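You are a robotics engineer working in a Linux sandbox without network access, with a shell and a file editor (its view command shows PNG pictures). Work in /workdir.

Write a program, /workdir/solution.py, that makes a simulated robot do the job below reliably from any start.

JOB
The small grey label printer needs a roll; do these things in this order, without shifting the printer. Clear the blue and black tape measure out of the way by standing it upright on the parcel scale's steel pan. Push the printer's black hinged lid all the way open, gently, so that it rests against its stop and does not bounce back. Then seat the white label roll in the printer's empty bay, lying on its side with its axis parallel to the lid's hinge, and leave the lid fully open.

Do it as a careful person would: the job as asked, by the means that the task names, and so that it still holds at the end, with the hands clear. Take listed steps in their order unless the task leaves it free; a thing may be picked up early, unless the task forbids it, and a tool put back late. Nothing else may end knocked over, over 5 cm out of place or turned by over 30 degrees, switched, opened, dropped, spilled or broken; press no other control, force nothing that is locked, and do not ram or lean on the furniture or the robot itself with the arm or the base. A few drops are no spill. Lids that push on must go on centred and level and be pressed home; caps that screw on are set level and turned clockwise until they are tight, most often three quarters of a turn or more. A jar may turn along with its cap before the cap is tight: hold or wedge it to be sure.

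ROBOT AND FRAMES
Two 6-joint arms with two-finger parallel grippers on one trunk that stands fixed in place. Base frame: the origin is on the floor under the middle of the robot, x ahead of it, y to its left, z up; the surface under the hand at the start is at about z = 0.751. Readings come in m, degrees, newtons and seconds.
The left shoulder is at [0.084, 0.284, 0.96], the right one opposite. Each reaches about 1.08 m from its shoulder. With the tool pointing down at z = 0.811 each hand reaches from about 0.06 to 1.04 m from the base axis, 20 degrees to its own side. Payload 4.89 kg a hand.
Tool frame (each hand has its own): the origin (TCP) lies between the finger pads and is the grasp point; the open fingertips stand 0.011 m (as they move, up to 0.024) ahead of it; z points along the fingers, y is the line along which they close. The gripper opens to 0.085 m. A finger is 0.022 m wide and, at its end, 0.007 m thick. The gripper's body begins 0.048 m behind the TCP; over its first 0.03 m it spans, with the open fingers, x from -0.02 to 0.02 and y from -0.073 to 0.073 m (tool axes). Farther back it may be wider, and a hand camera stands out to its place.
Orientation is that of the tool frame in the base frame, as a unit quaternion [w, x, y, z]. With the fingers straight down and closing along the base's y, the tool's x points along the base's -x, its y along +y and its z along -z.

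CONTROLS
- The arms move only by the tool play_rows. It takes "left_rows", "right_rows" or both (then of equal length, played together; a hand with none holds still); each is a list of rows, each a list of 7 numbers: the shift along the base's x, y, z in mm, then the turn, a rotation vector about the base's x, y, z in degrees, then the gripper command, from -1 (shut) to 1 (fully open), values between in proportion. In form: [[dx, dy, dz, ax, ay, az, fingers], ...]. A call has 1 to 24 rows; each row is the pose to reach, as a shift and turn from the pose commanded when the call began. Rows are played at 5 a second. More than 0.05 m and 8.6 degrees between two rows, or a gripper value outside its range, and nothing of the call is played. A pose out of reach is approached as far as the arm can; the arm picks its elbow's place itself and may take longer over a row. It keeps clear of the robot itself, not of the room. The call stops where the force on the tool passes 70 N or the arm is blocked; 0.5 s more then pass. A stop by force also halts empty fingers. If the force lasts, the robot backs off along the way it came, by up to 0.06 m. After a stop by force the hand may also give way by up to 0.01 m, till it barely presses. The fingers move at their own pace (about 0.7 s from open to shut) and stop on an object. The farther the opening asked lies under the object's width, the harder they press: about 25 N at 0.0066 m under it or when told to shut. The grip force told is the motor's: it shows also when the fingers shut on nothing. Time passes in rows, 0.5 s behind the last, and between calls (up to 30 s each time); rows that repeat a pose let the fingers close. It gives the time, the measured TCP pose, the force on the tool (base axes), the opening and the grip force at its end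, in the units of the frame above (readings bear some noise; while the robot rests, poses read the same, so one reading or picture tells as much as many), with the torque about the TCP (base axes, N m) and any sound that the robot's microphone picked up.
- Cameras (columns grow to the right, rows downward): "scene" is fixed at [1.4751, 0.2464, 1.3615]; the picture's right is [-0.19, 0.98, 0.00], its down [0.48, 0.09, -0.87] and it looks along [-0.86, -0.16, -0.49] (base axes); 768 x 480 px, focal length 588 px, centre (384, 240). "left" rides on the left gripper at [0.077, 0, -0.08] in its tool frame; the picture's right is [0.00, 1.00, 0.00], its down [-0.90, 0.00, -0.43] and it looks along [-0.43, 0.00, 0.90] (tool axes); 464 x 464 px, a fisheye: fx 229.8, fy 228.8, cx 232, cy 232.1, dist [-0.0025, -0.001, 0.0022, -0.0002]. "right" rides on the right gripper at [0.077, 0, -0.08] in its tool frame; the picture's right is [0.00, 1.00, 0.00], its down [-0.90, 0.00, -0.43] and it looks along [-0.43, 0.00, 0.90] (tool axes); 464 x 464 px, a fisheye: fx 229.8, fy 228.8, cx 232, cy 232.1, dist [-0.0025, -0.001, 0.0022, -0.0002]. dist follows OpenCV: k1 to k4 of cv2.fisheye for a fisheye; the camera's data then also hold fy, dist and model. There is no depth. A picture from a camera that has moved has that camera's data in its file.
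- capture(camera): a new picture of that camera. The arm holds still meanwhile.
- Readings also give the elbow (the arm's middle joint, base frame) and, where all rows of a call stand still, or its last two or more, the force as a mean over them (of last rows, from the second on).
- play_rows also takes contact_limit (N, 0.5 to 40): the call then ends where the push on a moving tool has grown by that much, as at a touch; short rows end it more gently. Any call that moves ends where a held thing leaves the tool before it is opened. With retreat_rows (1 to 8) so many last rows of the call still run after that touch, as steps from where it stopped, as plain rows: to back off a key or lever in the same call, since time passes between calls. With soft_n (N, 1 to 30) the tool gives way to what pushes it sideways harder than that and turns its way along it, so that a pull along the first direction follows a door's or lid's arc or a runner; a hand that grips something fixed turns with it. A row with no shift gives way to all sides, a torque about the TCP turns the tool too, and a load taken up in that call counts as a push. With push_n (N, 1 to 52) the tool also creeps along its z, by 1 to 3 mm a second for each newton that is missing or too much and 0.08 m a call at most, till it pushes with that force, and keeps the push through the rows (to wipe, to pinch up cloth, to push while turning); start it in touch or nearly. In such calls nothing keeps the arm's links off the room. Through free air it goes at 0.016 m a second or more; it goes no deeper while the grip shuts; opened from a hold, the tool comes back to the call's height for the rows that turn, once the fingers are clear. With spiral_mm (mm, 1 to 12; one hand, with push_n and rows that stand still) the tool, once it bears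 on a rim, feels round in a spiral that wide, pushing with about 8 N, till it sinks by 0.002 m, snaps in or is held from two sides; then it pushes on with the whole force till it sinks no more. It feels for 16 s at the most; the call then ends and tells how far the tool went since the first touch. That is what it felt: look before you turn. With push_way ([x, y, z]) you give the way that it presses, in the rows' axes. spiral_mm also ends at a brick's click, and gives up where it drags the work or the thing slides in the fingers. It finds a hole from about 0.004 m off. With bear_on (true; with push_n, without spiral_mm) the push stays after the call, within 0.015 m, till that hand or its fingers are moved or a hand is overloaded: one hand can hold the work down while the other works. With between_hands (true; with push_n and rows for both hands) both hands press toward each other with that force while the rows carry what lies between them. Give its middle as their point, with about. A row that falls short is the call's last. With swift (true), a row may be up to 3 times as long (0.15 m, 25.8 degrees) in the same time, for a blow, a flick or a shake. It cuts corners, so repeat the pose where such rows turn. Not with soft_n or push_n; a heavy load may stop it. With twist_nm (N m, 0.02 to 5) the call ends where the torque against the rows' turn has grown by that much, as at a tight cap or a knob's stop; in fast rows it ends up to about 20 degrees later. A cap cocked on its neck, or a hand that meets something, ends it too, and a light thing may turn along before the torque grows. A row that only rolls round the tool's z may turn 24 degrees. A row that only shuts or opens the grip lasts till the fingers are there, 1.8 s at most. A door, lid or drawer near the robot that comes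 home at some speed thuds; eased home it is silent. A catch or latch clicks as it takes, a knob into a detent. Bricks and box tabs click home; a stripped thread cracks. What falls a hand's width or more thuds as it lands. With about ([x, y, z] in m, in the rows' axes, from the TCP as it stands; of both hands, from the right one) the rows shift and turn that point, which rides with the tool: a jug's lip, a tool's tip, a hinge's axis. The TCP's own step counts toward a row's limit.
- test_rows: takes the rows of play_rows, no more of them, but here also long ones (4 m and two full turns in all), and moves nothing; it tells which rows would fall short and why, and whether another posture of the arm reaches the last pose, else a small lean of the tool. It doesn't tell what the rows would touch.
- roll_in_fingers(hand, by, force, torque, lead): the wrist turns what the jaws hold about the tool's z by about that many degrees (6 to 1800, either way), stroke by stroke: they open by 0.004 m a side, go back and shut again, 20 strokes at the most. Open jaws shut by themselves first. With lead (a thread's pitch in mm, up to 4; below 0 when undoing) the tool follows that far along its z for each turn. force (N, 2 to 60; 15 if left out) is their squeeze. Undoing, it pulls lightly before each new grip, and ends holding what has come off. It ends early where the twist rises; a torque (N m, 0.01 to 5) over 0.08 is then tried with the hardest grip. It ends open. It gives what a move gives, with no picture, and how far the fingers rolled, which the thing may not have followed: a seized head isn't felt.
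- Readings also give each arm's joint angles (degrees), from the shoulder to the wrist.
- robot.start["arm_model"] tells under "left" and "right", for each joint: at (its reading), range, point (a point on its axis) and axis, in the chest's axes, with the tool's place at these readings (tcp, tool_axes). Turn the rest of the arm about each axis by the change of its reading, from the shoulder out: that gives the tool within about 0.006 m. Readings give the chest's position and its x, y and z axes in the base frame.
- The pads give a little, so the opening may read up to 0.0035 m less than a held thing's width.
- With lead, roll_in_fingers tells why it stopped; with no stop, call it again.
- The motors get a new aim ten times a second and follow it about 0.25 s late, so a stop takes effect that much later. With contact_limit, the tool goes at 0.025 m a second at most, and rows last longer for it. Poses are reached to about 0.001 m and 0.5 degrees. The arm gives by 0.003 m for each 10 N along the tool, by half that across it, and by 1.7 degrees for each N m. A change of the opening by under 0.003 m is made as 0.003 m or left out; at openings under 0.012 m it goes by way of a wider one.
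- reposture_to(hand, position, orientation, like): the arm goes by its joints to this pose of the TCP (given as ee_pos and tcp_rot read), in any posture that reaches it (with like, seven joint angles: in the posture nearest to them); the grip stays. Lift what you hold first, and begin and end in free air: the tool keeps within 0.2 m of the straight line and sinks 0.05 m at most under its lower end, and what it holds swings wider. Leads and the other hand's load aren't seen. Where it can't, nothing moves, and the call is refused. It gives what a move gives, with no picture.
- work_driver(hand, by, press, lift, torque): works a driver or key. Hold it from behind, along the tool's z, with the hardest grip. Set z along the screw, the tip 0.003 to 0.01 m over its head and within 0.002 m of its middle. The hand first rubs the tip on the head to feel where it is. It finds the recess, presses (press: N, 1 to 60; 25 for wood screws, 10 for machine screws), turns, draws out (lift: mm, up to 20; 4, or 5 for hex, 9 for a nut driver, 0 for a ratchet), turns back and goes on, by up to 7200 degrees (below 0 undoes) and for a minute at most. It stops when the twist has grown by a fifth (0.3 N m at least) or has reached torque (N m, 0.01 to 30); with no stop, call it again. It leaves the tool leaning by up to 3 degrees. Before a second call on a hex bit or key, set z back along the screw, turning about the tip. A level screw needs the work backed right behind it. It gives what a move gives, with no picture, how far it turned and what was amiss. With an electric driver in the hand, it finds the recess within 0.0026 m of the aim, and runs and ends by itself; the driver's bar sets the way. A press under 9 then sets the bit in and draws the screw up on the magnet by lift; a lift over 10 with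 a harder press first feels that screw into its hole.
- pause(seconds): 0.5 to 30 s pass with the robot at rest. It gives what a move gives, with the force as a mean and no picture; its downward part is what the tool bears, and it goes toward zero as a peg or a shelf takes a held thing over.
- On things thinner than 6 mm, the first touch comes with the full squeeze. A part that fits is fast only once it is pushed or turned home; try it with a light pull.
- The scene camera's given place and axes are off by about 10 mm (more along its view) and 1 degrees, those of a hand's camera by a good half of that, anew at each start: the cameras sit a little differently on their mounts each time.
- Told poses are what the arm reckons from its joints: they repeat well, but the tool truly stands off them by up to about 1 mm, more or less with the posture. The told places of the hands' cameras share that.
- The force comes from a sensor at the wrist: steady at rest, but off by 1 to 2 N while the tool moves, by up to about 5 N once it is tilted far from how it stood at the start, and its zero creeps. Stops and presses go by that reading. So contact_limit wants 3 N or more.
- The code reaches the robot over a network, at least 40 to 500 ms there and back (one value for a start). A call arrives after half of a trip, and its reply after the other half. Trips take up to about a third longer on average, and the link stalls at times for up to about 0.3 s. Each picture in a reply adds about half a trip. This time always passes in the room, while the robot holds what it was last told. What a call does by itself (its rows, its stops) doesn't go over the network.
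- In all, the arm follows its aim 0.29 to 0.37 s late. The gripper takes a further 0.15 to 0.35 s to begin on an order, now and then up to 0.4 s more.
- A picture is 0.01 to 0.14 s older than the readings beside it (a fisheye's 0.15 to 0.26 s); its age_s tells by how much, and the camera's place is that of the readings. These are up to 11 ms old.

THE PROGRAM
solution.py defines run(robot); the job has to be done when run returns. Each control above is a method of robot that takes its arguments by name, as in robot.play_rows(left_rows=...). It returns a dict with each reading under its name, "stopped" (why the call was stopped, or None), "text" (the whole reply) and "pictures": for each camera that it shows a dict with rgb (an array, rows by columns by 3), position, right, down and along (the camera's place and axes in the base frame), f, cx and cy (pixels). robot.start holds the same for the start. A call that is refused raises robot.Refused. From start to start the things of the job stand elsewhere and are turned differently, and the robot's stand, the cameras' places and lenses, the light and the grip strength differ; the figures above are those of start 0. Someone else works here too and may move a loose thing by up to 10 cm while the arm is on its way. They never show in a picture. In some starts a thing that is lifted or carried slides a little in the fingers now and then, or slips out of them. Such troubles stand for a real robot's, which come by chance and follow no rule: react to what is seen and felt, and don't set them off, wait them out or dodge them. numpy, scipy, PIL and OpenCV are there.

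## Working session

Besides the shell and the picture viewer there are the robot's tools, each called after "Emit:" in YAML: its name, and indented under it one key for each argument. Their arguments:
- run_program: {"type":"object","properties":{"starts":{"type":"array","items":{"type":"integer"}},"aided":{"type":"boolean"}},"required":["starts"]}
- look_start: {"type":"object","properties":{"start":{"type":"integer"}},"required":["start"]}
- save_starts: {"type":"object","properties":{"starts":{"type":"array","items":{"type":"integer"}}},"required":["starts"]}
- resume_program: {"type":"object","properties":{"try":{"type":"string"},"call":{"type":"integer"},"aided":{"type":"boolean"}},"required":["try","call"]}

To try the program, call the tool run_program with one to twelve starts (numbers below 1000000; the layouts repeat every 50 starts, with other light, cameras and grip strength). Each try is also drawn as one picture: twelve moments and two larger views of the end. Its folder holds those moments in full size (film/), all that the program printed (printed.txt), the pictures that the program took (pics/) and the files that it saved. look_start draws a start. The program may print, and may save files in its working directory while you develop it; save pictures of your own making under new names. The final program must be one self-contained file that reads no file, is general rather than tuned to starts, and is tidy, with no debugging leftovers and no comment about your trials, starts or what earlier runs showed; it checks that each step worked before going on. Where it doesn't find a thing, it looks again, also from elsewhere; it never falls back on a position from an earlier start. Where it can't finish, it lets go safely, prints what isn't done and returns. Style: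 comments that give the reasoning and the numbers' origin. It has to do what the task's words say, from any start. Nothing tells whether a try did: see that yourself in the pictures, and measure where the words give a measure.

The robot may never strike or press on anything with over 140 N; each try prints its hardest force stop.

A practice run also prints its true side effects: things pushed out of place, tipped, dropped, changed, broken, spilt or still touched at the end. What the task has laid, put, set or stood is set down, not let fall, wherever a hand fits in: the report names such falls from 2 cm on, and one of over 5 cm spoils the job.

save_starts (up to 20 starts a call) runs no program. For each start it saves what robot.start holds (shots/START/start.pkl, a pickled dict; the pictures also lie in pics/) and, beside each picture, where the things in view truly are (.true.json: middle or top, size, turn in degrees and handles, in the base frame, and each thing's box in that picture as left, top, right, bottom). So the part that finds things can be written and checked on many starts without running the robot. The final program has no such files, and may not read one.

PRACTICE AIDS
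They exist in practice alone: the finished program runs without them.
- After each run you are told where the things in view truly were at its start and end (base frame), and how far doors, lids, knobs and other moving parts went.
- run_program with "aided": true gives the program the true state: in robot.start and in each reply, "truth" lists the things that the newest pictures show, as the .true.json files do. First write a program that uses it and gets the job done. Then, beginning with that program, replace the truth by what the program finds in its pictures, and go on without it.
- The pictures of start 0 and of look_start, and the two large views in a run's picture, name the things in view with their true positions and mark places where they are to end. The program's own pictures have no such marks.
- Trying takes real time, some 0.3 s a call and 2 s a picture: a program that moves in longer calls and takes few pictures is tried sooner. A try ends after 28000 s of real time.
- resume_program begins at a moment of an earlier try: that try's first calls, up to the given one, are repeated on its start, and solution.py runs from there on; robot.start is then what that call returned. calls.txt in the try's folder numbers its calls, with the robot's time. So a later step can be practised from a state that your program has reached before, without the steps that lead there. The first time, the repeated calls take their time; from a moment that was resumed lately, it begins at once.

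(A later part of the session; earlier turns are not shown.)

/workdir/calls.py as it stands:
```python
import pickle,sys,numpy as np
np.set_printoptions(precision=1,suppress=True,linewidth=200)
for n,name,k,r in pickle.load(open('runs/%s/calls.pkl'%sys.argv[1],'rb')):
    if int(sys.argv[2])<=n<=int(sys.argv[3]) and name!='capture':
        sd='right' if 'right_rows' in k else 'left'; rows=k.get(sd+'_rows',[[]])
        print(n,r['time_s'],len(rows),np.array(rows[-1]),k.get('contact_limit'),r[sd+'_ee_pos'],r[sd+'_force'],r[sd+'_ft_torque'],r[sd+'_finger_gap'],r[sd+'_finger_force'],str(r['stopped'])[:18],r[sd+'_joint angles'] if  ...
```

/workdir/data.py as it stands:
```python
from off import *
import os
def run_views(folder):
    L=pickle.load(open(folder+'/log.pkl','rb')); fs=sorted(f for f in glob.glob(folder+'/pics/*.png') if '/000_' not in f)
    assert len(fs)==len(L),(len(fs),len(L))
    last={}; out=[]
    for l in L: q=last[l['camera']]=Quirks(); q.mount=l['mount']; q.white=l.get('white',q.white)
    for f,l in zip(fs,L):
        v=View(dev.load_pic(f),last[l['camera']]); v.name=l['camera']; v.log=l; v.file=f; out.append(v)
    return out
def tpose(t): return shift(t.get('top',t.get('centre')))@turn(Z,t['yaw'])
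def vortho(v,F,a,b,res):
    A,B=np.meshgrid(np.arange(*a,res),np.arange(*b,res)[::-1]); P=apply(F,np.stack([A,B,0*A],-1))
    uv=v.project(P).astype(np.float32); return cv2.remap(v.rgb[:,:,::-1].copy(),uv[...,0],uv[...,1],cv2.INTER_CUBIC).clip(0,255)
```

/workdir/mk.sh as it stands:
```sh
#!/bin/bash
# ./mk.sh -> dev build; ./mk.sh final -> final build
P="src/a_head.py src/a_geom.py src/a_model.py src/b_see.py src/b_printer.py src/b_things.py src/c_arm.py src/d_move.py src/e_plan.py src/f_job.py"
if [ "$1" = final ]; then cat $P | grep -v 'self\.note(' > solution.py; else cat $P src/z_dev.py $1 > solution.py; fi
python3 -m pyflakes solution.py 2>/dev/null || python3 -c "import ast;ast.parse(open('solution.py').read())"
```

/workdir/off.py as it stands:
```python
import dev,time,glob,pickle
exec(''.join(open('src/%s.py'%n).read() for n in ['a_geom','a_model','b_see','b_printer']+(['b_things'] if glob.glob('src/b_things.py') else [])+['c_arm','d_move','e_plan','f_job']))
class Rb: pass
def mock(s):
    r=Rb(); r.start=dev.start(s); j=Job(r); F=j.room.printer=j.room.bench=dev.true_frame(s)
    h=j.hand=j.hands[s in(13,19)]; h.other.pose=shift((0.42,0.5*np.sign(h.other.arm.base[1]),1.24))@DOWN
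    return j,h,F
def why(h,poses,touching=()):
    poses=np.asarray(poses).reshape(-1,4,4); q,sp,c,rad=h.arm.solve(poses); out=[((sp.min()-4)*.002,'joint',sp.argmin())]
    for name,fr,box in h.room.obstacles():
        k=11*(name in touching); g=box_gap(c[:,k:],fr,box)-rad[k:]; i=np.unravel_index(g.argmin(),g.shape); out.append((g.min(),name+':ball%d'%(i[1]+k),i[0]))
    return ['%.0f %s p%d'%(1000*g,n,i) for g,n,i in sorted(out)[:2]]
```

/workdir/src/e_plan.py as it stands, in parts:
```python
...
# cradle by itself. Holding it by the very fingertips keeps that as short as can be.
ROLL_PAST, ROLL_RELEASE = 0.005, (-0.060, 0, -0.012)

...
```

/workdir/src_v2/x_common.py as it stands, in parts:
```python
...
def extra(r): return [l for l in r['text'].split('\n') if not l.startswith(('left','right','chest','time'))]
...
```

Emit:
run_program:
  starts: [4,54,19,1,7,10,14,18,20,23]
  aided: true

```text
start 4: the program ran to its end; ended at 339 s after 128 calls; force stops 0; side effects: none; picture: runs/024_start4/film.png
truly, at the start (base frame, m): tape measure middle [0.944, 0.177, 0.913], turned -85.0 degrees; scale platter top [0.877, -0.225, 0.817], turned 3.0 degrees; printer lid middle [0.942, 0.177, 0.874], turned to -0.0 degrees (shut 0.0, open 100.0); label roll middle [0.51, -0.106, 0.796], turned -164.0 degrees; bench lamp switch middle [0.551, 0.383, 1.149], turned to 8.0 degrees (shut -8.0, open 8.0); cleaning rag middle [0.436, 0.256, 0.757], its own corners [[0.293, 0.291, 0.757], [0.295, 0.288, 0.758], [0.548, 0.344, 0.758], [0.548, 0.346, 0.757]], 52% lying open; daylight lamp box middle [0.644, -0.39, 0.869], turned -85.0 degrees; print button middle [0.826, 0.212, 0.883], slid to -0.0 (shut 0.0, open 0.003)
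truly, at the end (base frame, m): tape measure middle [0.841, -0.166, 0.85], turned 160.0 degrees; scale platter top [0.877, -0.225, 0.817], turned 3.0 degrees; printer lid middle [1.015, 0.181, 0.935], turned to 100.0 degrees (shut 0.0, open 100.0); label roll middle [0.937, 0.179, 0.815], turned -86.0 degrees; bench lamp switch middle [0.551, 0.383, 1.149], turned to 8.0 degrees (shut -8.0, open 8.0); daylight lamp box middle [0.653, -0.524, 0.869], turned -80.0 degrees; long carton flap middle [0.773, -0.7, 1.058], turned to 120.0 degrees (shut 0.0, open 120.0); daylight lamp box middle [0.644, -0.39, 0.869], turned -85.0 degrees
truly, parts that move: printer lid turns from 0 (shut) to 100 (open) degrees: -0 at the start, -0 to 100 on the way, 100 at the end; bench lamp switch turns from -8 (shut) to 8 (open) degrees: 8 at the start, 8 to 8 on the way, 8 at the end; print button slides from 0 (shut) to 3 (open) mm: -0 at the start, -0 to -0 on the way, -0 at the end; long carton flap turns from 0 (shut) to 120 (open) degrees: 120 at the start, 120 to 120 on the way, 120 at the end; printer switch turns from -8 (shut) to 8 (open) degrees: -8 at the start, -8 to -8 on the way, -8 at the end; long carton flap turns from 0 (shut) to 120 (open) degrees: -0.2 at the start, -0.2 to -0.2 on the way, -0.2 at the end; long carton flap turns from 0 (shut) to 120 (open) degrees: 120 at the start, 120 to 120 on the way, 120 at the end; short carton flap turns from 0 (shut) to 120 (open) degrees: 120 at the start, 120 to 120 on the way, 120 at the end

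start 54: the program ran to its end; ended at 283 s after 109 calls; force stops 0; side effects: none; picture: runs/024_start54/film.png
truly, at the start (base frame, m): tape measure middle [0.944, 0.177, 0.908], turned -85.0 degrees; scale platter top [0.877, -0.225, 0.812], turned 3.0 degrees; printer lid middle [0.942, 0.177, 0.869], turned to -0.0 degrees (shut 0.0, open 100.0); label roll middle [0.51, -0.106, 0.791], turned -164.0 degrees; bench lamp switch middle [0.551, 0.383, 1.144], turned to 8.0 degrees (shut -8.0, open 8.0); daylight lamp box middle [0.644, -0.39, 0.864], turned -85.0 degrees; cleaning rag middle [0.436, 0.256, 0.752], its own corners [[0.293, 0.291, 0.752], [0.295, 0.288, 0.753], [0.548, 0.344, 0.753], [0.548, 0.346, 0.752]], 52% lying open
truly, at the end (base frame, m): tape measure middle [0.827, -0.178, 0.845], turned -176.0 degrees; scale platter top [0.877, -0.225, 0.812], turned 3.0 degrees; printer lid middle [1.015, 0.182, 0.93], turned to 100.0 degrees (shut 0.0, open 100.0); label roll middle [0.938, 0.179, 0.81], turned -86.0 degrees; daylight lamp box middle [0.653, -0.524, 0.864], turned -80.0 degrees; long carton flap middle [0.773, -0.7, 1.053], turned to 120.0 degrees (shut 0.0, open 120.0)
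truly, parts that move: printer lid turns from 0 (shut) to 100 (open) degrees: -0 at the start, -0 to 100 on the way, 100 at the end; bench lamp switch turns from -8 (shut) to 8 (open) degrees: 8 at the start, 8 to 8 on the way, 8 at the end; long carton flap turns from 0 (shut) to 120 (open) degrees: 120 at the start, 120 to 120 on the way, 120 at the end; printer switch turns from -8 (shut) to 8 (open) degrees: -8 at the start, -8 to -8 on the way, -8 at the end; print button slides from 0 (shut) to 3 (open) mm: -0 at the start, -0 to -0 on the way, -0 at the end; short carton flap turns from 0 (shut) to 120 (open) degrees: 120 at the start, 120 to 120 on the way, 120 at the end; long carton flap turns from 0 (shut) to 120 (open) degrees: -0.2 at the start, -0.2 to -0.2 on the way, -0.2 at the end; tare button slides from 0 (shut) to 3 (open) mm: -0 at the start, -0 to -0 on the way, -0 at the end

start 19: the program ran to its end; ended at 279 s after 114 calls; force stops 0; side effects: none; picture: runs/024_start19/film.png
truly, at the start (base frame, m): tape measure middle [0.71, -0.037, 0.908], turned 51.0 degrees; scale platter top [0.961, 0.184, 0.812], turned 51.0 degrees; printer lid middle [0.712, -0.038, 0.869], turned to -0.0 degrees (shut 0.0, open 100.0); label roll middle [1.003, -0.182, 0.792], turned 175.0 degrees; long carton flap middle [0.73, 0.462, 0.998], turned to -0.2 degrees (shut 0.0, open 120.0); long carton flap middle [0.822, 0.387, 0.998], turned to -0.2 degrees (shut 0.0, open 120.0); label printer plug middle [0.607, -0.259, 0.824], turned 141.0 degrees; bench lamp switch middle [0.851, -0.458, 1.144], turned to 8.0 degrees (shut -8.0, open 8.0); print button middle [0.771, -0.145, 0.878], slid to -0.0 (shut 0.0, open 0.003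)
truly, at the end (base frame, m): tape measure middle [0.901, 0.119, 0.845], turned 49.0 degrees; scale platter top [0.961, 0.184, 0.812], turned 51.0 degrees; printer lid middle [0.656, 0.009, 0.93], turned to 100.0 degrees (shut 0.0, open 100.0); label roll middle [0.714, -0.042, 0.81], turned -130.0 degrees; long carton flap middle [0.73, 0.462, 0.998], turned to -0.2 degrees (shut 0.0, open 120.0); bench lamp switch middle [0.851, -0.458, 1.144], turned to 8.0 degrees (shut -8.0, open 8.0)
truly, parts that move: printer lid turns from 0 (shut) to 100 (open) degrees: -0 at the start, -0 to 100 on the way, 100 at the end; long carton flap turns from 0 (shut) to 120 (open) degrees: -0.2 at the start, -0.2 to -0.2 on the way, -0.2 at the end; long carton flap turns from 0 (shut) to 120 (open) degrees: -0.2 at the start, -0.2 to -0.2 on the way, -0.2 at the end; bench lamp switch turns from -8 (shut) to 8 (open) degrees: 8 at the start, 8 to 8 on the way, 8 at the end; print button slides from 0 (shut) to 3 (open) mm: -0 at the start, -0 to -0 on the way, -0 at the end; long carton flap turns from 0 (shut) to 120 (open) degrees: -0.2 at the start, -0.2 to -0.2 on the way, -0.2 at the end; printer switch turns from -8 (shut) to 8 (open) degrees: -8 at the start, -8 to -8 on the way, -8 at the end; tare button slides from 0 (shut) to 3 (open) mm: -0 at the start, -0 to -0 on the way, -0 at the end

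start 1: the program ran to its end; ended at 372 s after 144 calls; force stops 0; side effects: none; picture: runs/024_start1/film.png
truly, at the start (base frame, m): tape measure middle [0.872, 0.262, 0.899], turned -88.0 degrees; scale platter top [0.83, -0.07, 0.802], turned -88.0 degrees; printer lid middle [0.871, 0.262, 0.86], turned to -0.0 degrees (shut 0.0, open 100.0); label roll middle [0.457, -0.162, 0.781], turned 20.0 degrees; bench lamp switch middle [0.489, 0.485, 1.135], turned to 8.0 degrees (shut -8.0, open 8.0); daylight lamp box middle [0.547, -0.291, 0.854], turned -88.0 degrees; print button middle [0.756, 0.303, 0.869], slid to -0.0 (shut 0.0, open 0.003); printer switch middle [0.759, 0.213, 0.869], turned to -8.0 degrees (shut -8.0, open 8.0); short carton flap middle [0.8, -0.337, 1.039], turned to 120.0 degrees (shut 0.0, open 120.0); tare button middle [0.668, -0.138, 0.79], slid to -0.0 (shut 0.0, open 0.003); scale switch middle [0.671, -0.203, 0.79], turned to 8.0 degrees (shut -8.0, open 8.0)
truly, at the end (base frame, m): tape measure middle [0.83, -0.067, 0.836], turned -167.0 degrees; scale platter top [0.83, -0.07, 0.802], turned -88.0 degrees; printer lid middle [0.944, 0.264, 0.92], turned to 100.0 degrees (shut 0.0, open 100.0); label roll middle [0.867, 0.265, 0.8], turned 92.0 degrees; bench lamp switch middle [0.489, 0.485, 1.135], turned to 8.0 degrees (shut -8.0, open 8.0); long carton flap middle [0.662, -0.607, 1.043], turned to 120.0 degrees (shut 0.0, open 120.0); daylight lamp box middle [0.55, -0.426, 0.854], turned -83.0 degrees; daylight lamp box middle [0.558, -0.56, 0.854], turned -92.0 degrees
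truly, parts that move: printer lid turns from 0 (shut) to 100 (open) degrees: -0 at the start, -0 to 100 on the way, 100 at the end; bench lamp switch turns from -8 (shut) to 8 (open) degrees: 8 at the start, 8 to 8 on the way, 8 at the end; print button slides from 0 (shut) to 3 (open) mm: -0 at the start, -0 to -0 on the way, -0 at the end; printer switch turns from -8 (shut) to 8 (open) degrees: -8 at the start, -8 to -8 on the way, -8 at the end; short carton flap turns from 0 (shut) to 120 (open) degrees: 120 at the start, 120 to 120 on the way, 120 at the end; tare button slides from 0 (shut) to 3 (open) mm: -0 at the start, -0 to -0 on the way, -0 at the end; scale switch turns from -8 (shut) to 8 (open) degrees: 8 at the start, 8 to 8 on the way, 8 at the end; long carton flap turns from 0 (shut) to 120 (open) degrees: 120 at the start, 120 to 120 on the way, 120 at the end

start 7: the program ran to its end; ended at 625 s after 204 calls; force stops 0; side effects: none; picture: runs/024_start7/film.png
truly, at the start (base frame, m): tape measure middle [0.844, 0.2, 0.906], turned -88.0 degrees; scale platter top [0.724, -0.129, 0.81], turned 179.0 degrees; printer lid middle [0.842, 0.2, 0.867], turned to -0.0 degrees (shut 0.0, open 100.0); label roll middle [0.367, -0.183, 0.789], turned -86.0 degrees; bench lamp switch middle [0.46, 0.422, 1.142], turned to 8.0 degrees (shut -8.0, open 8.0); print button middle [0.727, 0.241, 0.876], slid to -0.0 (shut 0.0, open 0.003); printer switch middle [0.731, 0.151, 0.876], turned to -8.0 degrees (shut -8.0, open 8.0); cleaning rag middle [0.34, 0.3, 0.75], its own corners [[0.198, 0.341, 0.75], [0.2, 0.338, 0.751], [0.455, 0.383, 0.751], [0.455, 0.385, 0.75]], 52% lying open; scale switch middle [0.6, 0.037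, 0.797], turned to 8.0 degrees (shut -8.0, open 8.0); daylight lamp box middle [0.521, -0.354, 0.862], turned -88.0 degrees; label printer middle [0.76, 0.197, 0.812], turned -88.0 degrees; tare button middle [0.665, 0.036, 0.797], slid to -0.0 (shut 0.0, open 0.003); label printer plug middle [0.774, 0.435, 0.822], turned 2.0 degrees
truly, at the end (base frame, m): tape measure middle [0.735, -0.125, 0.843], turned -139.0 degrees; scale platter top [0.724, -0.129, 0.81], turned 179.0 degrees; printer lid middle [0.916, 0.205, 0.928], turned to 100.0 degrees (shut 0.0, open 100.0); label roll middle [0.839, 0.206, 0.808], turned -87.0 degrees; long carton flap middle [0.638, -0.669, 1.051], turned to 120.0 degrees (shut 0.0, open 120.0); daylight lamp box middle [0.525, -0.489, 0.862], turned -83.0 degrees; daylight lamp box middle [0.534, -0.623, 0.862], turned -92.0 degrees; short carton flap middle [0.775, -0.399, 1.046], turned to 120.0 degrees (shut 0.0, open 120.0); daylight lamp box middle [0.521, -0.354, 0.862], turned -88.0 degrees
truly, parts that move: printer lid turns from 0 (shut) to 100 (open) degrees: -0 at the start, -0 to 100 on the way, 100 at the end; bench lamp switch turns from -8 (shut) to 8 (open) degrees: 8 at the start, 8 to 8 on the way, 8 at the end; print button slides from 0 (shut) to 3 (open) mm: -0 at the start, -0 to -0 on the way, -0 at the end; printer switch turns from -8 (shut) to 8 (open) degrees: -8 at the start, -8 to -8 on the way, -8 at the end; scale switch turns from -8 (shut) to 8 (open) degrees: 8 at the start, 8 to 8 on the way, 8 at the end; tare button slides from 0 (shut) to 3 (open) mm: -0 at the start, -0 to -0 on the way, -0 at the end; long carton flap turns from 0 (shut) to 120 (open) degrees: 120 at the start,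 120 to 120 on the way, 120 at the end; short carton flap turns from 0 (shut) to 120 (open) degrees: 120 at the start, 120 to 120 on the way, 120 at the end
Giving up: the roll is not to be seen. Not done: seat the roll.

start 10: the program ran to its end; ended at 374 s after 156 calls; force stops 0; side effects: none; picture: runs/024_start10/film.png
truly, at the start (base frame, m): tape measure middle [0.95, 0.273, 0.909], turned -83.0 degrees; scale platter top [0.92, -0.116, 0.812], turned -76.0 degrees; printer lid middle [0.949, 0.273, 0.87], turned to -0.0 degrees (shut 0.0, open 100.0); label roll middle [0.47, -0.049, 0.791], turned -145.0 degrees; bench lamp switch middle [0.551, 0.466, 1.145], turned to 8.0 degrees (shut -8.0, open 8.0); daylight lamp box middle [0.669, -0.303, 0.864], turned -83.0 degrees; cleaning rag middle [0.44, 0.336, 0.753], its own corners [[0.296, 0.367, 0.752], [0.298, 0.364, 0.754], [0.549, 0.428, 0.754], [0.55, 0.43, 0.752]], 52% lying open; tare button middle [0.775, -0.215, 0.8], slid to -0.0 (shut 0.0, open 0.003); scale switch middle [0.79, -0.278, 0.8], turned to 8.0 degrees (shut -8.0, open 8.0); print button middle [0.831, 0.305, 0.879], slid to -0.0 (shut 0.0, open 0.003); short carton flap middle [0.925, -0.329, 1.049], turned to 120.0 degrees (shut 0.0, open 120.0); daylight lamp box middle [0.682, -0.437, 0.864], turned -78.0 degrees
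truly, at the end (base frame, m): tape measure middle [0.862, -0.082, 0.846], turned -177.0 degrees; scale platter top [0.92, -0.116, 0.812], turned -76.0 degrees; printer lid middle [1.022, 0.283, 0.93], turned to 100.0 degrees (shut 0.0, open 100.0); label roll middle [0.945, 0.276, 0.811], turned -83.0 degrees; long carton flap middle [0.808, -0.609, 1.054], turned to 120.0 degrees (shut 0.0, open 120.0)
truly, parts that move: printer lid turns from 0 (shut) to 100 (open) degrees: -0 at the start, -0 to 100 on the way, 100 at the end; bench lamp switch turns from -8 (shut) to 8 (open) degrees: 8 at the start, 8 to 8 on the way, 8 at the end; tare button slides from 0 (shut) to 3 (open) mm: -0 at the start, -0 to -0 on the way, -0 at the end; scale switch turns from -8 (shut) to 8 (open) degrees: 8 at the start, 8 to 8 on the way, 8 at the end; print button slides from 0 (shut) to 3 (open) mm: -0 at the start, -0 to -0 on the way, -0 at the end; short carton flap turns from 0 (shut) to 120 (open) degrees: 120 at the start, 120 to 120 on the way, 120 at the end; long carton flap turns from 0 (shut) to 120 (open) degrees: 120 at the start, 120 to 120 on the way, 120 at the end; printer switch turns from -8 (shut) to 8 (open) degrees: -8 at the start, -8 to -8 on the way, -8 at the end

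start 14: the program ran to its end; ended at 403 s after 145 calls; force stops 0; side effects: none; picture: runs/024_start14/film.png
truly, at the start (base frame, m): tape measure middle [0.846, 0.19, 0.907], turned -88.0 degrees; scale platter top [0.802, -0.158, 0.811], turned -88.0 degrees; printer lid middle [0.845, 0.19, 0.869], turned to -0.0 degrees (shut 0.0, open 100.0); label roll middle [0.261, -0.136, 0.79], turned 163.0 degrees; bench lamp switch middle [0.464, 0.414, 1.143], turned to 8.0 degrees (shut -8.0, open 8.0); tare button middle [0.64, -0.225, 0.798], slid to -0.0 (shut 0.0, open 0.003); daylight lamp box middle [0.52, -0.362, 0.863], turned -88.0 degrees; short carton flap middle [0.773, -0.409, 1.047], turned to 120.0 degrees (shut 0.0, open 120.0); scale switch middle [0.642, -0.29, 0.798], turned to 8.0 degrees (shut -8.0, open 8.0); printer switch middle [0.733, 0.141, 0.877], turned to -8.0 degrees (shut -8.0, open 8.0); parcel scale middle [0.772, -0.159, 0.782], turned -88.0 degrees; print button middle [0.73, 0.23, 0.877], slid to -0.0 (shut 0.0, open 0.003)
truly, at the end (base frame, m): tape measure middle [0.803, -0.156, 0.844], turned -168.0 degrees; scale platter top [0.802, -0.158, 0.811], turned -88.0 degrees; printer lid middle [0.919, 0.193, 0.929], turned to 100.0 degrees (shut 0.0, open 100.0); label roll middle [0.842, 0.186, 0.809], turned -88.0 degrees; bench lamp switch middle [0.464, 0.414, 1.143], turned to 8.0 degrees (shut -8.0, open 8.0); long carton flap middle [0.634, -0.679, 1.052], turned to 120.0 degrees (shut 0.0, open 120.0); daylight lamp box middle [0.523, -0.497, 0.863], turned -83.0 degrees; short carton flap middle [0.773, -0.409, 1.047], turned to 120.0 degrees (shut 0.0, open 120.0); daylight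 lamp box middle [0.52, -0.362, 0.863], turned -88.0 degrees; daylight lamp box middle [0.531, -0.632, 0.863], turned -92.0 degrees
truly, parts that move: printer lid turns from 0 (shut) to 100 (open) degrees: -0 at the start, -0 to 100 on the way, 100 at the end; bench lamp switch turns from -8 (shut) to 8 (open) degrees: 8 at the start, 8 to 8 on the way, 8 at the end; tare button slides from 0 (shut) to 3 (open) mm: -0 at the start, -0 to -0 on the way, -0 at the end; short carton flap turns from 0 (shut) to 120 (open) degrees: 120 at the start, 120 to 120 on the way, 120 at the end; scale switch turns from -8 (shut) to 8 (open) degrees: 8 at the start, 8 to 8 on the way, 8 at the end; printer switch turns from -8 (shut) to 8 (open) degrees: -8 at the start, -8 to -8 on the way, -8 at the end; print button slides from 0 (shut) to 3 (open) mm: -0 at the start, -0 to -0 on the way, -0 at the end; long carton flap turns from 0 (shut) to 120 (open) degrees: 120 at the start, 120 to 120 on the way, 120 at the end

start 18: the program ran to its end; ended at 364 s after 143 calls; force stops 0; side effects: none; picture: runs/024_start18/film.png
truly, at the start (base frame, m): tape measure middle [0.89, 0.088, 0.9], turned -95.0 degrees; scale platter top [0.806, -0.235, 0.803], turned -95.0 degrees; printer lid middle [0.889, 0.088, 0.861], turned to -0.0 degrees (shut 0.0, open 100.0); label roll middle [0.477, -0.08, 0.782], turned 11.0 degrees; daylight lamp box middle [0.497, -0.418, 0.855], turned -95.0 degrees; short carton flap middle [0.742, -0.496, 1.039], turned to 120.0 degrees (shut 0.0, open 120.0); tare button middle [0.637, -0.282, 0.791], slid to -0.0 (shut 0.0, open 0.003); scale switch middle [0.631, -0.347, 0.791], turned to 8.0 degrees (shut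 -8.0, open 8.0); print button middle [0.78, 0.144, 0.869], slid to -0.0 (shut 0.0, open 0.003); cleaning rag middle [0.404, 0.255, 0.744], its own corners [[0.269, 0.314, 0.743], [0.27, 0.31, 0.745], [0.53, 0.322, 0.745], [0.53, 0.324, 0.743]], 52% lying open
truly, at the end (base frame, m): tape measure middle [0.757, -0.231, 0.837], turned 164.0 degrees; scale platter top [0.806, -0.235, 0.803], turned -95.0 degrees; printer lid middle [0.962, 0.083, 0.921], turned to 100.0 degrees (shut 0.0, open 100.0); label roll middle [0.885, 0.088, 0.801], turned 85.0 degrees; long carton flap middle [0.57, -0.746, 1.044], turned to 120.0 degrees (shut 0.0, open 120.0); short carton flap middle [0.742, -0.496, 1.039], turned to 120.0 degrees (shut 0.0, open 120.0); daylight lamp box middle [0.482, -0.552, 0.855], turned -90.0 degrees; daylight lamp box middle [0.497, -0.418, 0.855], turned -95.0 degrees; daylight lamp box middle [0.473, -0.687, 0.855], turned -99.0 degrees
truly, parts that move: printer lid turns from 0 (shut) to 100 (open) degrees: -0 at the start, -0 to 100 on the way, 100 at the end; short carton flap turns from 0 (shut) to 120 (open) degrees: 120 at the start, 120 to 120 on the way, 120 at the end; tare button slides from 0 (shut) to 3 (open) mm: -0 at the start, -0 to -0 on the way, -0 at the end; scale switch turns from -8 (shut) to 8 (open) degrees: 8 at the start, 8 to 8 on the way, 8 at the end; print button slides from 0 (shut) to 3 (open) mm: -0 at the start, -0 to -0 on the way, -0 at the end; long carton flap turns from 0 (shut) to 120 (open) degrees: 120 at the start, 120 to 120 on the way, 120 at the end; printer switch turns from -8 (shut) to 8 (open) degrees: -8 at the start, -8 to -8 on the way, -8 at the end; long carton flap turns from 0 (shut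) to 120 (open) degrees: 120 at the start, 120 to 120 on the way, 120 at the end

start 20: the program ran to its end; ended at 292 s after 114 calls; force stops 0; side effects: none; picture: runs/024_start20/film.png
truly, at the start (base frame, m): tape measure middle [0.887, 0.256, 0.915], turned -84.0 degrees; scale platter top [0.828, -0.011, 0.818], turned 6.0 degrees; printer lid middle [0.886, 0.256, 0.876], turned to -0.0 degrees (shut 0.0, open 100.0); label roll middle [0.422, -0.168, 0.797], turned -1.0 degrees; bench lamp switch middle [0.49, 0.453, 1.151], turned to 8.0 degrees (shut -8.0, open 8.0); daylight lamp box middle [0.599, -0.317, 0.87], turned -84.0 degrees; print button middle [0.768, 0.289, 0.885], slid to -0.0 (shut 0.0, open 0.003)
truly, at the end (base frame, m): tape measure middle [0.824, -0.009, 0.852], turned -134.0 degrees; scale platter top [0.828, -0.011, 0.818], turned 6.0 degrees; printer lid middle [0.959, 0.264, 0.936], turned to 100.0 degrees (shut 0.0, open 100.0); label roll middle [0.882, 0.255, 0.816], turned 96.0 degrees; long carton flap middle [0.735, -0.625, 1.059], turned to 120.0 degrees (shut 0.0, open 120.0); daylight lamp box middle [0.611, -0.451, 0.87], turned -79.0 degrees; daylight lamp box middle [0.628, -0.585, 0.87], turned -88.0 degrees
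truly, parts that move: printer lid turns from 0 (shut) to 100 (open) degrees: -0 at the start, -0 to 100 on the way, 100 at the end; bench lamp switch turns from -8 (shut) to 8 (open) degrees: 8 at the start, 8 to 8 on the way, 8 at the end; print button slides from 0 (shut) to 3 (open) mm: -0 at the start, -0 to -0 on the way, -0 at the end; long carton flap turns from 0 (shut) to 120 (open) degrees: 120 at the start, 120 to 120 on the way, 120 at the end; printer switch turns from -8 (shut) to 8 (open) degrees: -8 at the start, -8 to -8 on the way, -8 at the end; tare button slides from 0 (shut) to 3 (open) mm: -0 at the start, -0 to -0 on the way, -0 at the end; scale switch turns from -8 (shut) to 8 (open) degrees: 8 at the start, 8 to 8 on the way, 8 at the end; short carton flap turns from 0 (shut) to 120 (open) degrees: 120 at the start, 120 to 120 on the way, 120 at the end

start 23: the program ran to its end; ended at 420 s after 168 calls; force stops 0; side effects: printer lid was not taken as far as it goes; picture: runs/024_start23/film.png
truly, at the start (base frame, m): tape measure middle [0.92, 0.264, 0.904], turned -85.0 degrees; scale platter top [0.852, -0.096, 0.808], turned 3.0 degrees; printer lid middle [0.918, 0.264, 0.866], turned to -0.0 degrees (shut 0.0, open 100.0); label roll middle [0.558, -0.182, 0.787], turned 90.0 degrees; bench lamp switch middle [0.526, 0.468, 1.14], turned to 8.0 degrees (shut -8.0, open 8.0); daylight lamp box middle [0.621, -0.304, 0.86], turned -85.0 degrees; cleaning rag middle [0.412, 0.342, 0.748], its own corners [[0.268, 0.376, 0.748], [0.27, 0.373, 0.75], [0.524, 0.43, 0.75], [0.524, 0.432, 0.748]], 52% lying open; short carton flap middle [0.876, -0.338, 1.044], turned to 120.0 degrees (shut 0.0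, open 120.0); print button middle [0.802, 0.299, 0.874], slid to -0.0 (shut 0.0, open 0.003); daylight lamp box middle [0.631, -0.439, 0.86], turned -80.0 degrees; printer switch middle [0.809, 0.209, 0.874], turned to -8.0 degrees (shut -8.0, open 8.0)
truly, at the end (base frame, m): tape measure middle [0.92, 0.264, 0.904], turned -85.0 degrees; scale platter top [0.852, -0.096, 0.808], turned 3.0 degrees; printer lid middle [0.918, 0.264, 0.866], turned to -0.0 degrees (shut 0.0, open 100.0); label roll middle [0.558, -0.182, 0.787], turned 90.0 degrees; long carton flap middle [0.751, -0.614, 1.049], turned to 120.0 degrees (shut 0.0, open 120.0); daylight lamp box middle [0.631, -0.439, 0.86], turned -80.0 degrees; daylight lamp box middle [0.646, -0.573, 0.86], turned -89.0 degrees
truly, parts that move: printer lid turns from 0 (shut) to 100 (open) degrees: -0 at the start, -0 to -0 on the way, -0 at the end; bench lamp switch turns from -8 (shut) to 8 (open) degrees: 8 at the start, 8 to 8 on the way, 8 at the end; short carton flap turns from 0 (shut) to 120 (open) degrees: 120 at the start, 120 to 120 on the way, 120 at the end; print button slides from 0 (shut) to 3 (open) mm: -0 at the start, -0 to -0 on the way, -0 at the end; printer switch turns from -8 (shut) to 8 (open) degrees: -8 at the start, -8 to -8 on the way, -8 at the end; long carton flap turns from 0 (shut) to 120 (open) degrees: 120 at the start, 120 to 120 on the way, 120 at the end; long carton flap turns from 0 (shut) to 120 (open) degrees: 120 at the start, 120 to 120 on the way, 120 at the end; long carton flap turns from 0 (shut) to 120 (open) degrees: -0.2 at the start, -0.2 to -0.2 on the way, -0.2 at the end
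Giving up: the scale's pan is not to be seen. Not done: stand the tape measure on the pan; open the lid; seat the roll.
```

```bash
cd /workdir && cat > brief.py <<'E'
import sys,glob,re,numpy as np
def nums(s): return [float(x) for x in re.findall(r'-?\d+\.?\d*',s)]
for f in sorted(glob.glob('runs/%s*/notes.txt'%sys.argv[1]),key=lambda f:nums(f)):
    out=[]; extra=[]
    for l in open(f):
        w=l.split(); 
        if l.startswith('   #'):
            if 'held thing' not in l and 'heard: click' not in l: extra.append(l.strip()[:160])
            continue
        tag=w[2]
        if tag=='TROUBLE': extra.append(w[0]+' '+l.split('TROUBLE')[1].split(' lid ')[0].strip())
        elif 'NONE' in l: out.append(w[0]+tag[:4]+'0')
        elif tag in('pan','found','near') and 'err' in l:
            e=nums(l.split('err')[1].split('tilt')[0]); 
            if np.hypot(*e[:2])>(10 if tag=='pan' else 3) or abs(e[3])>6: out.append('%s%s err%s'%(w[0],tag,np.round(e).astype(int).tolist()))
        elif tag=='down': out.append('down%.0f'%(1000*float(w[-1])))
        elif tag=='touch': out.append('tilt%.0f'%float(w[-1]))
        elif tag=='let': out.append('ajar%s/%sN'%(w[5],w[-1]))
        elif tag=='entry': out.append('in%.1f'%(1000*nums(l.split('gap')[1])[1]))
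        elif tag=='arc' and w[3]!='None': extra.append(l[:90])
        elif tag=='stop': out.append('stop'+w[-1])
        elif tag=='seat': out.append('seat%.0f'%(1000*float(w[-1])))
        elif tag=='bay': out.append('bay'+l.split('merit ')[1].split(']')[0].replace('  ',' ')+']')
        elif tag=='end': out.append('END %s %s'%(w[1],re.sub(r'[ .]+',' ',l.split('lid')[1].split('F')[0]) if 'lid' in l else ''))
    print(f.split('/')[1][9:],*out[:24]); 
    for e in extra[:8]: print('     ',e)
E
python3 brief.py 024
cat > t34.py <<'E'
from data import *
import sys
V=run_views('runs/024_start23'); tiles=[]
for v in V[5:11]:
    im=v.rgb[:,:,::-1].astype(np.uint8).copy(); cv2.putText(im,str(v.log['n']),(5,20),0,.6,(255,255,0),1); tiles.append(im)
cv2.imwrite('m.png',np.vstack([np.hstack(tiles[:3]),np.hstack(tiles[3:])]))
E
python3 t34.py
```

```text
1 #16pan0 down6 tilt12 ajar2.6/1.1N in2.9 stop100.0 seat-0 bay[1.71 0.5 ] END 371s  100 0 [0 0 0 ] [ 1 -1 0 ] 
      #95 the load has slipped out of the fingers
      #110 the load has slipped out of the fingers
4 #34pan err[6, 8, 0, -3] down9 tilt27 ajar2.6/2.2N in1.6 stop100.0 seat1 bay[1.12 0.95] END 339s  100 0 [ 0 -2 0 ] [0 0 0 ] 
      #19 the printer's outline does not fit its pictures
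7 down5 tilt18 ajar2.6/1.5N in2.3 stop100.0 seat1 bay[0.96 1.64] #106foun0 #109foun0 #111foun0 #114glim0 #121foun0 #123foun0 #126foun0 #134foun0 #136foun0 #139foun0 #146foun0 #148foun0 #150foun0 #153glim0 #155glim0 #158glim0 #160glim0
10 down22 tilt18 ajar-0.0/4.9N in0.9 stop103.5 tilt18 ajar2.6/2.6N in2.7 stop101.0 seat0 bay[1.28 1.66] END 374s  100 0 [1 2 0 ] [1 0 0 ] 
14 down6 tilt21 ajar2.6/2.5N in1.7 stop101.0 seat0 bay[1.84 0.67] END 402s  100 0 [0 0 0 ] [1 0 0 ] 
      #93 the load has slipped out of the fingers
      #110 the load has slipped out of the fingers
18 down6 tilt21 ajar2.6/1.8N in1.6 stop100.5 seat0 bay[1.02 1.54] END 364s  100 0 [0 1 0 ] [0 0 0 ] 
      #93 the load has slipped out of the fingers
      #109 the load has slipped out of the fingers
19 down-0 tilt12 ajar2.6/0.6N in3.1 stop101.0 seat1 bay[1.85 0.86] END 279s  100 0 [1 1 0 ] [0 1 0 ] 
20 #16pan0 down-0 tilt21 ajar2.6/0.3N in2.2 stop100.5 seat0 bay[1.65 0.6 ] END 292s  100 0 [0 1 0 ] [1 0 0 ] 
23 #16pan0 #18pan0 #21pan0 #23pan0 #25pan0 #27pan0 #29pan0 #31pan0 #34pan0 #36pan0 #39pan0 #41pan0 #43pan0 #45pan0 #47pan0 #49pan0 #51pan0 #53pan0 #55pan0 #57pan0 #60pan0 #62pan0 #64pan0 #67pan0
      #29 the scale's pan is not to be seen
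      #45 the scale's pan is not to be seen
      #60 the scale's pan is not to be seen
      #75 the scale's pan is not to be seen
      #91 the scale's pan is not to be seen
      #106 the scale's pan is not to be seen
      #121 the scale's pan is not to be seen
      #137 the scale's pan is not to be seen
54 down1 tilt27 ajar2.6/2.4N in1.3 stop99.5 seat1 bay[1.32 1.04] END 283s  100 0 [ 0 -1 0 ] [0 0 0 ] 
```

View /workdir/m.png

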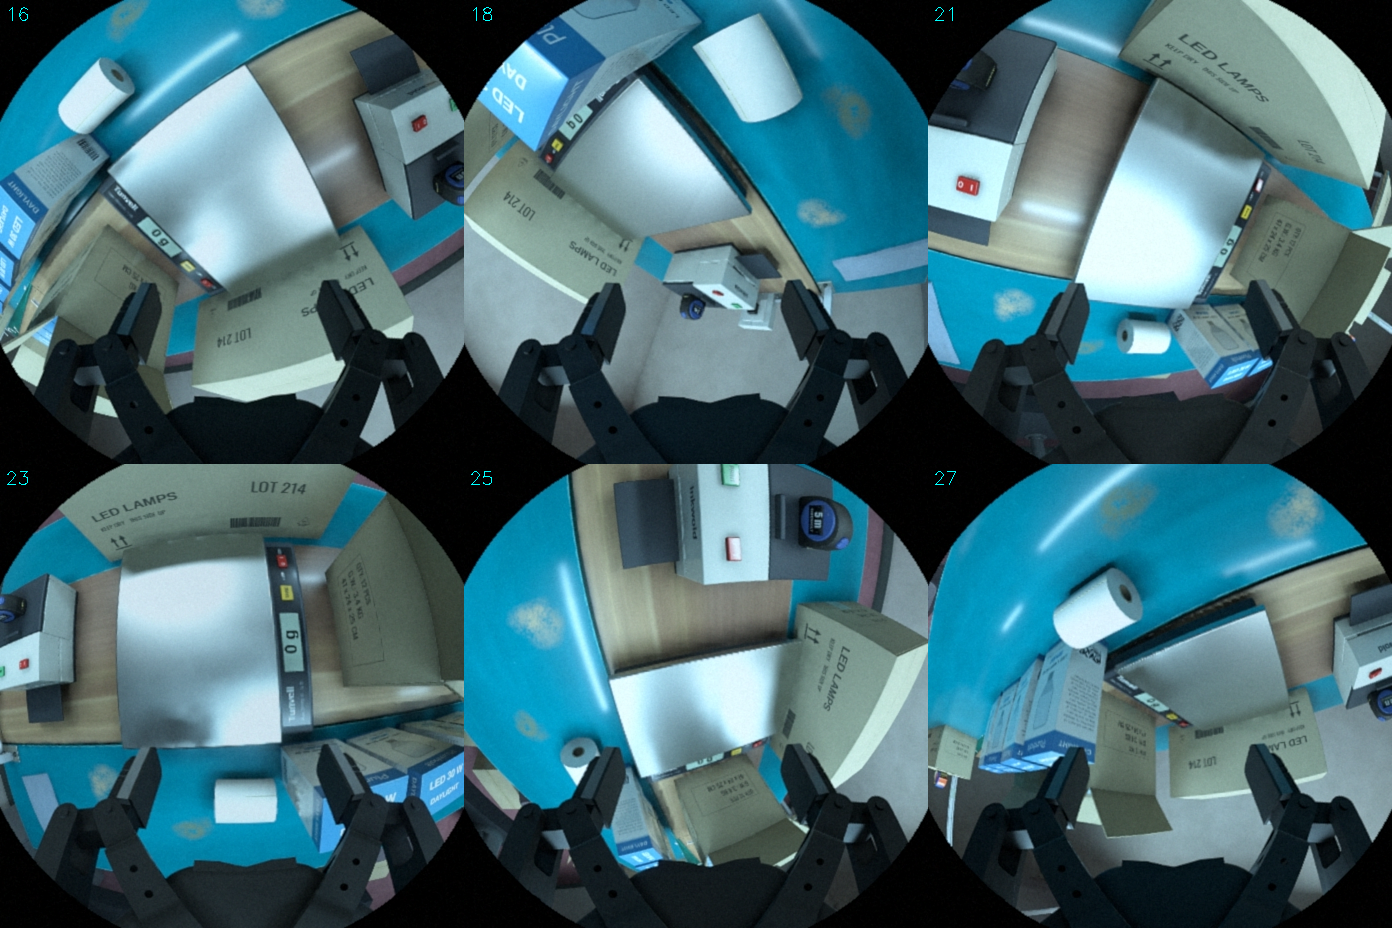

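```bash
cd /workdir && for a in "1 93 95" "1 106 110" "14 91 93" "14 106 110" "18 91 93" "18 105 109" "10 26 34"; do set -- $a; echo "-- $1"; python3 calls.py 024_start$1 $2 $3 | cut -c1-190; done; grep -h "bay\|near\|glim" runs/024_start{1,14,18}/notes.txt | grep roll | cut -c1-150;  grep -h "bay" runs/024_start7/notes.txt
```

```text
-- 1
93 238.5 24 [403.8 420.6 125.9  -1.8  -2.7  71.9  -1. ] None [0.577, -0.0353, 0.8735] [-0.3, 0.1, -0.7] [-0.04, -0.04, -0.01] 0.0292 0.0 stopped in row 7 ( 
94 241.3 4 [0. 0. 0. 0. 0. 0. 1.] None [0.5769, -0.0352, 0.8738] [-0.6, 0.2, -0.3] [-0.05, -0.09, -0.01] 0.0852 0.1 None 
95 244.2 10 [-9.   2.8 49.1  0.   0.   0.   1. ] 6.0 [0.5682, -0.0327, 0.9224] [-0.3, 0.0, -0.7] [-0.03, -0.04, -0.01] 0.0852 0.1 None 
-- 1
106 269.6 4 [ 0.  0.  0.  0.  0.  0. -1.] None [0.5174, -0.105, 0.7889] [-0.5, -0.3, 0.0] [0.04, -0.07, 0.01] 0.0792 27.6 None 
107 271.3 4 [ 0.  0. 30.  0.  0.  0. -1.] None [0.5168, -0.1045, 0.8188] [0.0, 0.0, -4.2] [-0.01, -0.01, -0.02] 0.0792 27.6 None 
108 273.6 22 [342.1 363.8 125.8  -6.4 -12.   59.4  -1. ] None [0.6201, 0.0042, 0.8851] [-0.3, -0.1, -0.1] [0.0, -0.03, 0.0] 0.0108 1.2 stopped in row 7 ( 
109 276.1 4 [0. 0. 0. 0. 0. 0. 1.] None [0.6203, 0.0042, 0.8851] [-0.4, -0.4, 0.1] [0.03, -0.04, 0.01] 0.0852 0.1 None 
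110 279.1 11 [-6.3 -3.6 49.5  0.   0.   0.   1. ] 6.0 [0.6141, 0.0006, 0.9347] [0.1, -0.3, -0.4] [0.05, 0.03, -0.01] 0.0852 0.2 None 
-- 14
91 241.8 4 [ 0.  0. 30. -0.  0. -0. -1.] None [0.2575, -0.1347, 0.8288] [1.1, -1.3, 0.9] [0.01, 0.16, 0.08] 0.0668 35.3 stopped in row 4 ( 
92 244.2 4 [0. 0. 0. 0. 0. 0. 1.] None [0.2574, -0.1347, 0.8288] [0.9, -0.6, 0.2] [0.05, 0.13, 0.07] 0.0847 0.1 None 
93 247.3 11 [-14.5   4.9  47.6   0.    0.    0.    1. ] 6.0 [0.2428, -0.1294, 0.8767] [0.1, -0.4, 0.1] [0.02, 0.02, 0.08] 0.0847 0.1 None 
-- 14
106 287.9 4 [ 0.  0.  0.  0.  0.  0. -1.] None [0.2604, -0.1358, 0.7977] [0.0, 1.2, 4.0] [-0.02, 0.33, 0.03] 0.0791 35.8 None 
107 290.6 4 [ 0.  0. 30.  0.  0.  0. -1.] None [0.2606, -0.1359, 0.8276] [0.5, -0.2, -3.5] [0.0, 0.08, 0.06] 0.0745 35.1 None 
108 294.3 24 [573.9 323.2 129.8 -12.2  -9.2 109.7  -1. ] None [0.5686, 0.0371, 0.889] [0.4, -0.5, -0.6] [0.05, 0.02, 0.09] 0.0336 1.7 stopped in row 14  
109 296.9 4 [0. 0. 0. 0. 0. 0. 1.] None [0.5687, 0.0371, 0.8892] [0.2, -0.1, -0.3] [0.01, 0.01, 0.07] 0.0847 0.0 None 
110 299.9 10 [-12.6  -6.6  47.9   0.    0.    0.    1. ] 6.0 [0.5559, 0.0306, 0.9367] [-0.4, -0.4, -0.9] [0.07, -0.08, 0.07] 0.0851 0.1 None 
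-- 18
91 231.1 20 [402.8 168.3 125.8  -9.4 -10.3  73.8  -1. ] None [0.6482, -0.0076, 0.8986] [-0.9, -0.2, -0.1] [0.05, -0.11, -0.03] 0.036 1.2 stopped in row 8 ( 
92 233.7 4 [0. 0. 0. 0. 0. 0. 1.] None [0.6482, -0.0076, 0.8986] [-1.1, 0.0, 0.0] [-0.01, -0.13, -0.04] 0.0852 0.0 None 
93 236.8 11 [-13.9  -7.6  47.4   0.    0.    0.    1. ] 6.0 [0.6345, -0.0154, 0.9457] [-1.0, 0.0, -0.7] [0.03, -0.12, -0.04] 0.0852 0.1 None 
-- 18
105 264.5 4 [ 0.  0.  0.  0.  0.  0. -1.] None [0.4619, 0.0999, 0.7901] [-1.1, -0.2, 0.4] [0.11, -0.16, -0.02] 0.0796 39.4 None 
106 266.2 4 [ 0.  0. 30.  0.  0.  0. -1.] None [0.4621, 0.1004, 0.8196] [-0.9, 0.1, -4.2] [0.0, -0.12, -0.05] 0.0796 39.8 None 
107 268.5 19 [414.9 -12.7 125.8  -5.8 -11.9  41.6  -1. ] None [0.6428, 0.095, 0.8851] [-0.9, 0.2, -0.3] [0.0, -0.1, -0.05] 0.048 2.1 stopped in row 8 ( 
108 271.1 4 [0. 0. 0. 0. 0. 0. 1.] None [0.6428, 0.095, 0.8854] [-0.8, 0.4, -0.5] [-0.04, -0.11, -0.06] 0.0852 0.0 None 
109 274.1 11 [-11.4 -12.3  47.1   0.    0.    0.    1. ] 6.0 [0.6313, 0.0827, 0.9319] [-0.5, 0.2, -0.2] [-0.01, -0.06, -0.05] 0.0852 0.2 None 
-- 10
26 80.0 6 [ 28.9  11.9 -71.5  -0.7  10.1 -19.9   1. ] None [0.9382, 0.2547, 0.9682] [-0.4, 0.1, -0.1] [-0.03, -0.05, -0.01] 0.0852 0.1 None 
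28 81.6 1 [ 1.4  1.   0.4  0.1 -0.3  0.8  1. ] None [0.9402, 0.2558, 0.9686] [-0.9, 0.5, 0.0] [-0.06, -0.12, -0.06] 0.0852 0.0 None 
29 84.5 11 [  8.   15.5 -52.1  -0.7   5.   -0.    1. ] 4.0 [0.9477, 0.2715, 0.9168] [-1.2, -0.2, 0.3] [0.01, -0.15, -0.04] 0.0852 0.0 None 
30 87.0 4 [ 0.  0.  0.  0.  0.  0. -1.] None [0.9472, 0.2713, 0.9177] [-1.0, -0.2, 1.8] [-0.04, -0.07, -0.03] 0.032 43.7 None 
31 88.3 3 [ 0.   0.  25.   0.7 -5.   0.  -1. ] None [0.9481, 0.2711, 0.9422] [-0.5, 0.7, -2.9] [-0.07, -0.03, -0.04] 0.032 43.4 None 
32 93.0 20 [ -89.2 -353.8  -58.8    7.8    9.6  -94.    -1. ] None [0.8588, -0.0823, 0.8832] [-1.2, -0.5, -2.1] [0.09, -0.1, 0.01] 0.032 44.3 None 
33 93.9 1 [-0.3 -0.3 -0.5  0.5  0.2  0.2 -1. ] None [0.8588, -0.0823, 0.8819] [-1.0, 0.2, -2.5] [0.0, -0.1, 0.0] 0.032 44.2 None 
34 95.9 23 [  0.   0. -45.   0.   0.   0.  -1.] 3.0 [0.8582, -0.0826, 0.875] [-1.0, -1.5, -1.5] [0.18, -0.11, 0.08] 0.032 43.4 stopped in row 7 ( 
#81 0s glimpse roll at [-0.492 -0.409 -0.078] up [0. 0. 1.] merit [1.58] err [-1.5 -0.6  0.2] 3.4 tilt 0
#88 0s near roll at [-0.491 -0.408 -0.078] up [0. 0. 1.] merit [1.88] err [-0.3 -0.4  0.2] 0.1 tilt 0
#97 0s glimpse roll at [-0.427 -0.351 -0.078] up [0. 0. 1.] merit [1.66] err [-0.1 -0.4  0.2] -1.4 tilt 7
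#103 0s near roll at [-0.427 -0.352 -0.078] up [0. 0. 1.] merit [1.96] err [-0.7 -1.   0.2] -0.7 tilt 7
#112 0s glimpse roll at [-0.419 -0.282 -0.078] up [0. 0. 1.] merit [1.69] err [-0.6 -0.   0.2] 0.1 tilt 57
#119 0s near roll at [-0.419 -0.281 -0.078] up [0. 0. 1.] merit [1.99] err [-0.4  0.2  0.2] -0.4 tilt 57
#134 0s bay roll at [-0.066  0.002 -0.055] up [-0. -1.  1.] merit [1.71 0.5 ] err [-2.7  0.3  3.8] -2.2 tilt 71 [0.0021 0.0002 0.0036]
#80 0s glimpse roll at [-0.659 -0.302 -0.078] up [0. 0. 1.] merit [1.73] err [ 0.1 -0.7  0.2] 0.3 tilt 0
#87 0s near roll at [-0.66  -0.302 -0.078] up [0. 0. 1.] merit [2.07] err [ 1.7 -0.1  0.2] -0.2 tilt 0
#95 0s glimpse roll at [-0.657 -0.304 -0.078] up [0. 0. 1.] merit [1.88] err [1.4 0.1 0.2] -0.8 tilt 8
#103 0s near roll at [-0.657 -0.304 -0.078] up [0. 0. 1.] merit [2.15] err [1.6 0.5 0.2] -0.0 tilt 8
#112 0s glimpse roll at [-0.431 -0.192 -0.078] up [0. 0. 1.] merit [1.88] err [0.7 0.3 0.2] -0.0 tilt 8
#118 0s near roll at [-0.43  -0.192 -0.078] up [0. 0. 1.] merit [2.23] err [0.4 0.4 0.2] 0.2 tilt 8
#133 0s bay roll at [-0.067 -0.005 -0.059] up [-0.  1.  1.] merit [1.84 0.67] err [ 1.  -1.3  0.6] 0.0 tilt 25 [-0.0045  0.001   0.0003]
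#79 0s glimpse roll at [-0.457 -0.204 -0.078] up [0. 0. 1.] merit [1.78] err [-0.3  0.1  0.8] -0.2 tilt 0
#86 0s near roll at [-0.458 -0.205 -0.078] up [0. 0. 1.] merit [1.83] err [-1.  -0.4  0.8] -0.2 tilt 0
#95 0s glimpse roll at [-0.486 -0.025 -0.078] up [0. 0. 1.] merit [1.94] err [-0.9 -0.9  0.8] -0.6 tilt 110
#102 0s near roll at [-0.486 -0.025 -0.078] up [0. 0. 1.] merit [2.19] err [-0.6  0.1  0.8] 0.2 tilt 110
#111 0s glimpse roll at [-0.432  0.002 -0.078] up [0. 0. 1.] merit [1.91] err [-0.6  0.4  0.8] -0.3 tilt 41
#117 0s near roll at [-0.432  0.002 -0.078] up [0. 0. 1.] merit [1.68] err [-0.7  0.4  0.8] 0.0 tilt 41
#132 0s bay roll at [-0.066 -0.    -0.058] up [-0.  0.  1.] merit [1.02 1.54] err [0.7 0.3 1.6] 0.3 tilt 22 [-0.0002 -0.0003  0.0007]
#99 0s bay roll at [-0.067  0.008 -0.059] up [ 0. -0.  1.] merit [0.96 1.64] err [-2.9 -1.3 -0.3] 2.5 tilt 25 [0.0083 0.0012 0.0001]
```

```bash
cd /workdir && sed -i 's/^ROLL_PAST, ROLL_RELEASE = 0.005, (-0.060, 0, -0.012)/ROLL_PAST, ROLL_RELEASE = 0.015, (-0.062, 0, -0.0023)/' src/e_plan.py && ./mk.sh && grep -n "^ROLL_PAST" solution.py; sed -n '/#9[0-9] /p' runs/024_start7/notes.txt | cut -c1-200
```

```text
826:ROLL_PAST, ROLL_RELEASE = 0.015, (-0.062, 0, -0.0023)
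#91 266s seat lid 100.0 [0. 1. 0.] [0. 0. 0.] F [ 1.2 -1.3 -0.7] gap 0.0799 0.0009
#96 0s check err at rib [ 0.3 -0.6 -0.3] 0.41 lid 100.0 60 98.0
#99 0s check err at rib [ 0.3 -0.6 -0.3] 0.41 lid 100.0 58 100.5
#99 0s bay roll at [-0.067  0.008 -0.059] up [ 0. -0.  1.] merit [0.96 1.64] err [-2.9 -1.3 -0.3] 2.5 tilt 25 [0.0083 0.0012 0.0001]
```

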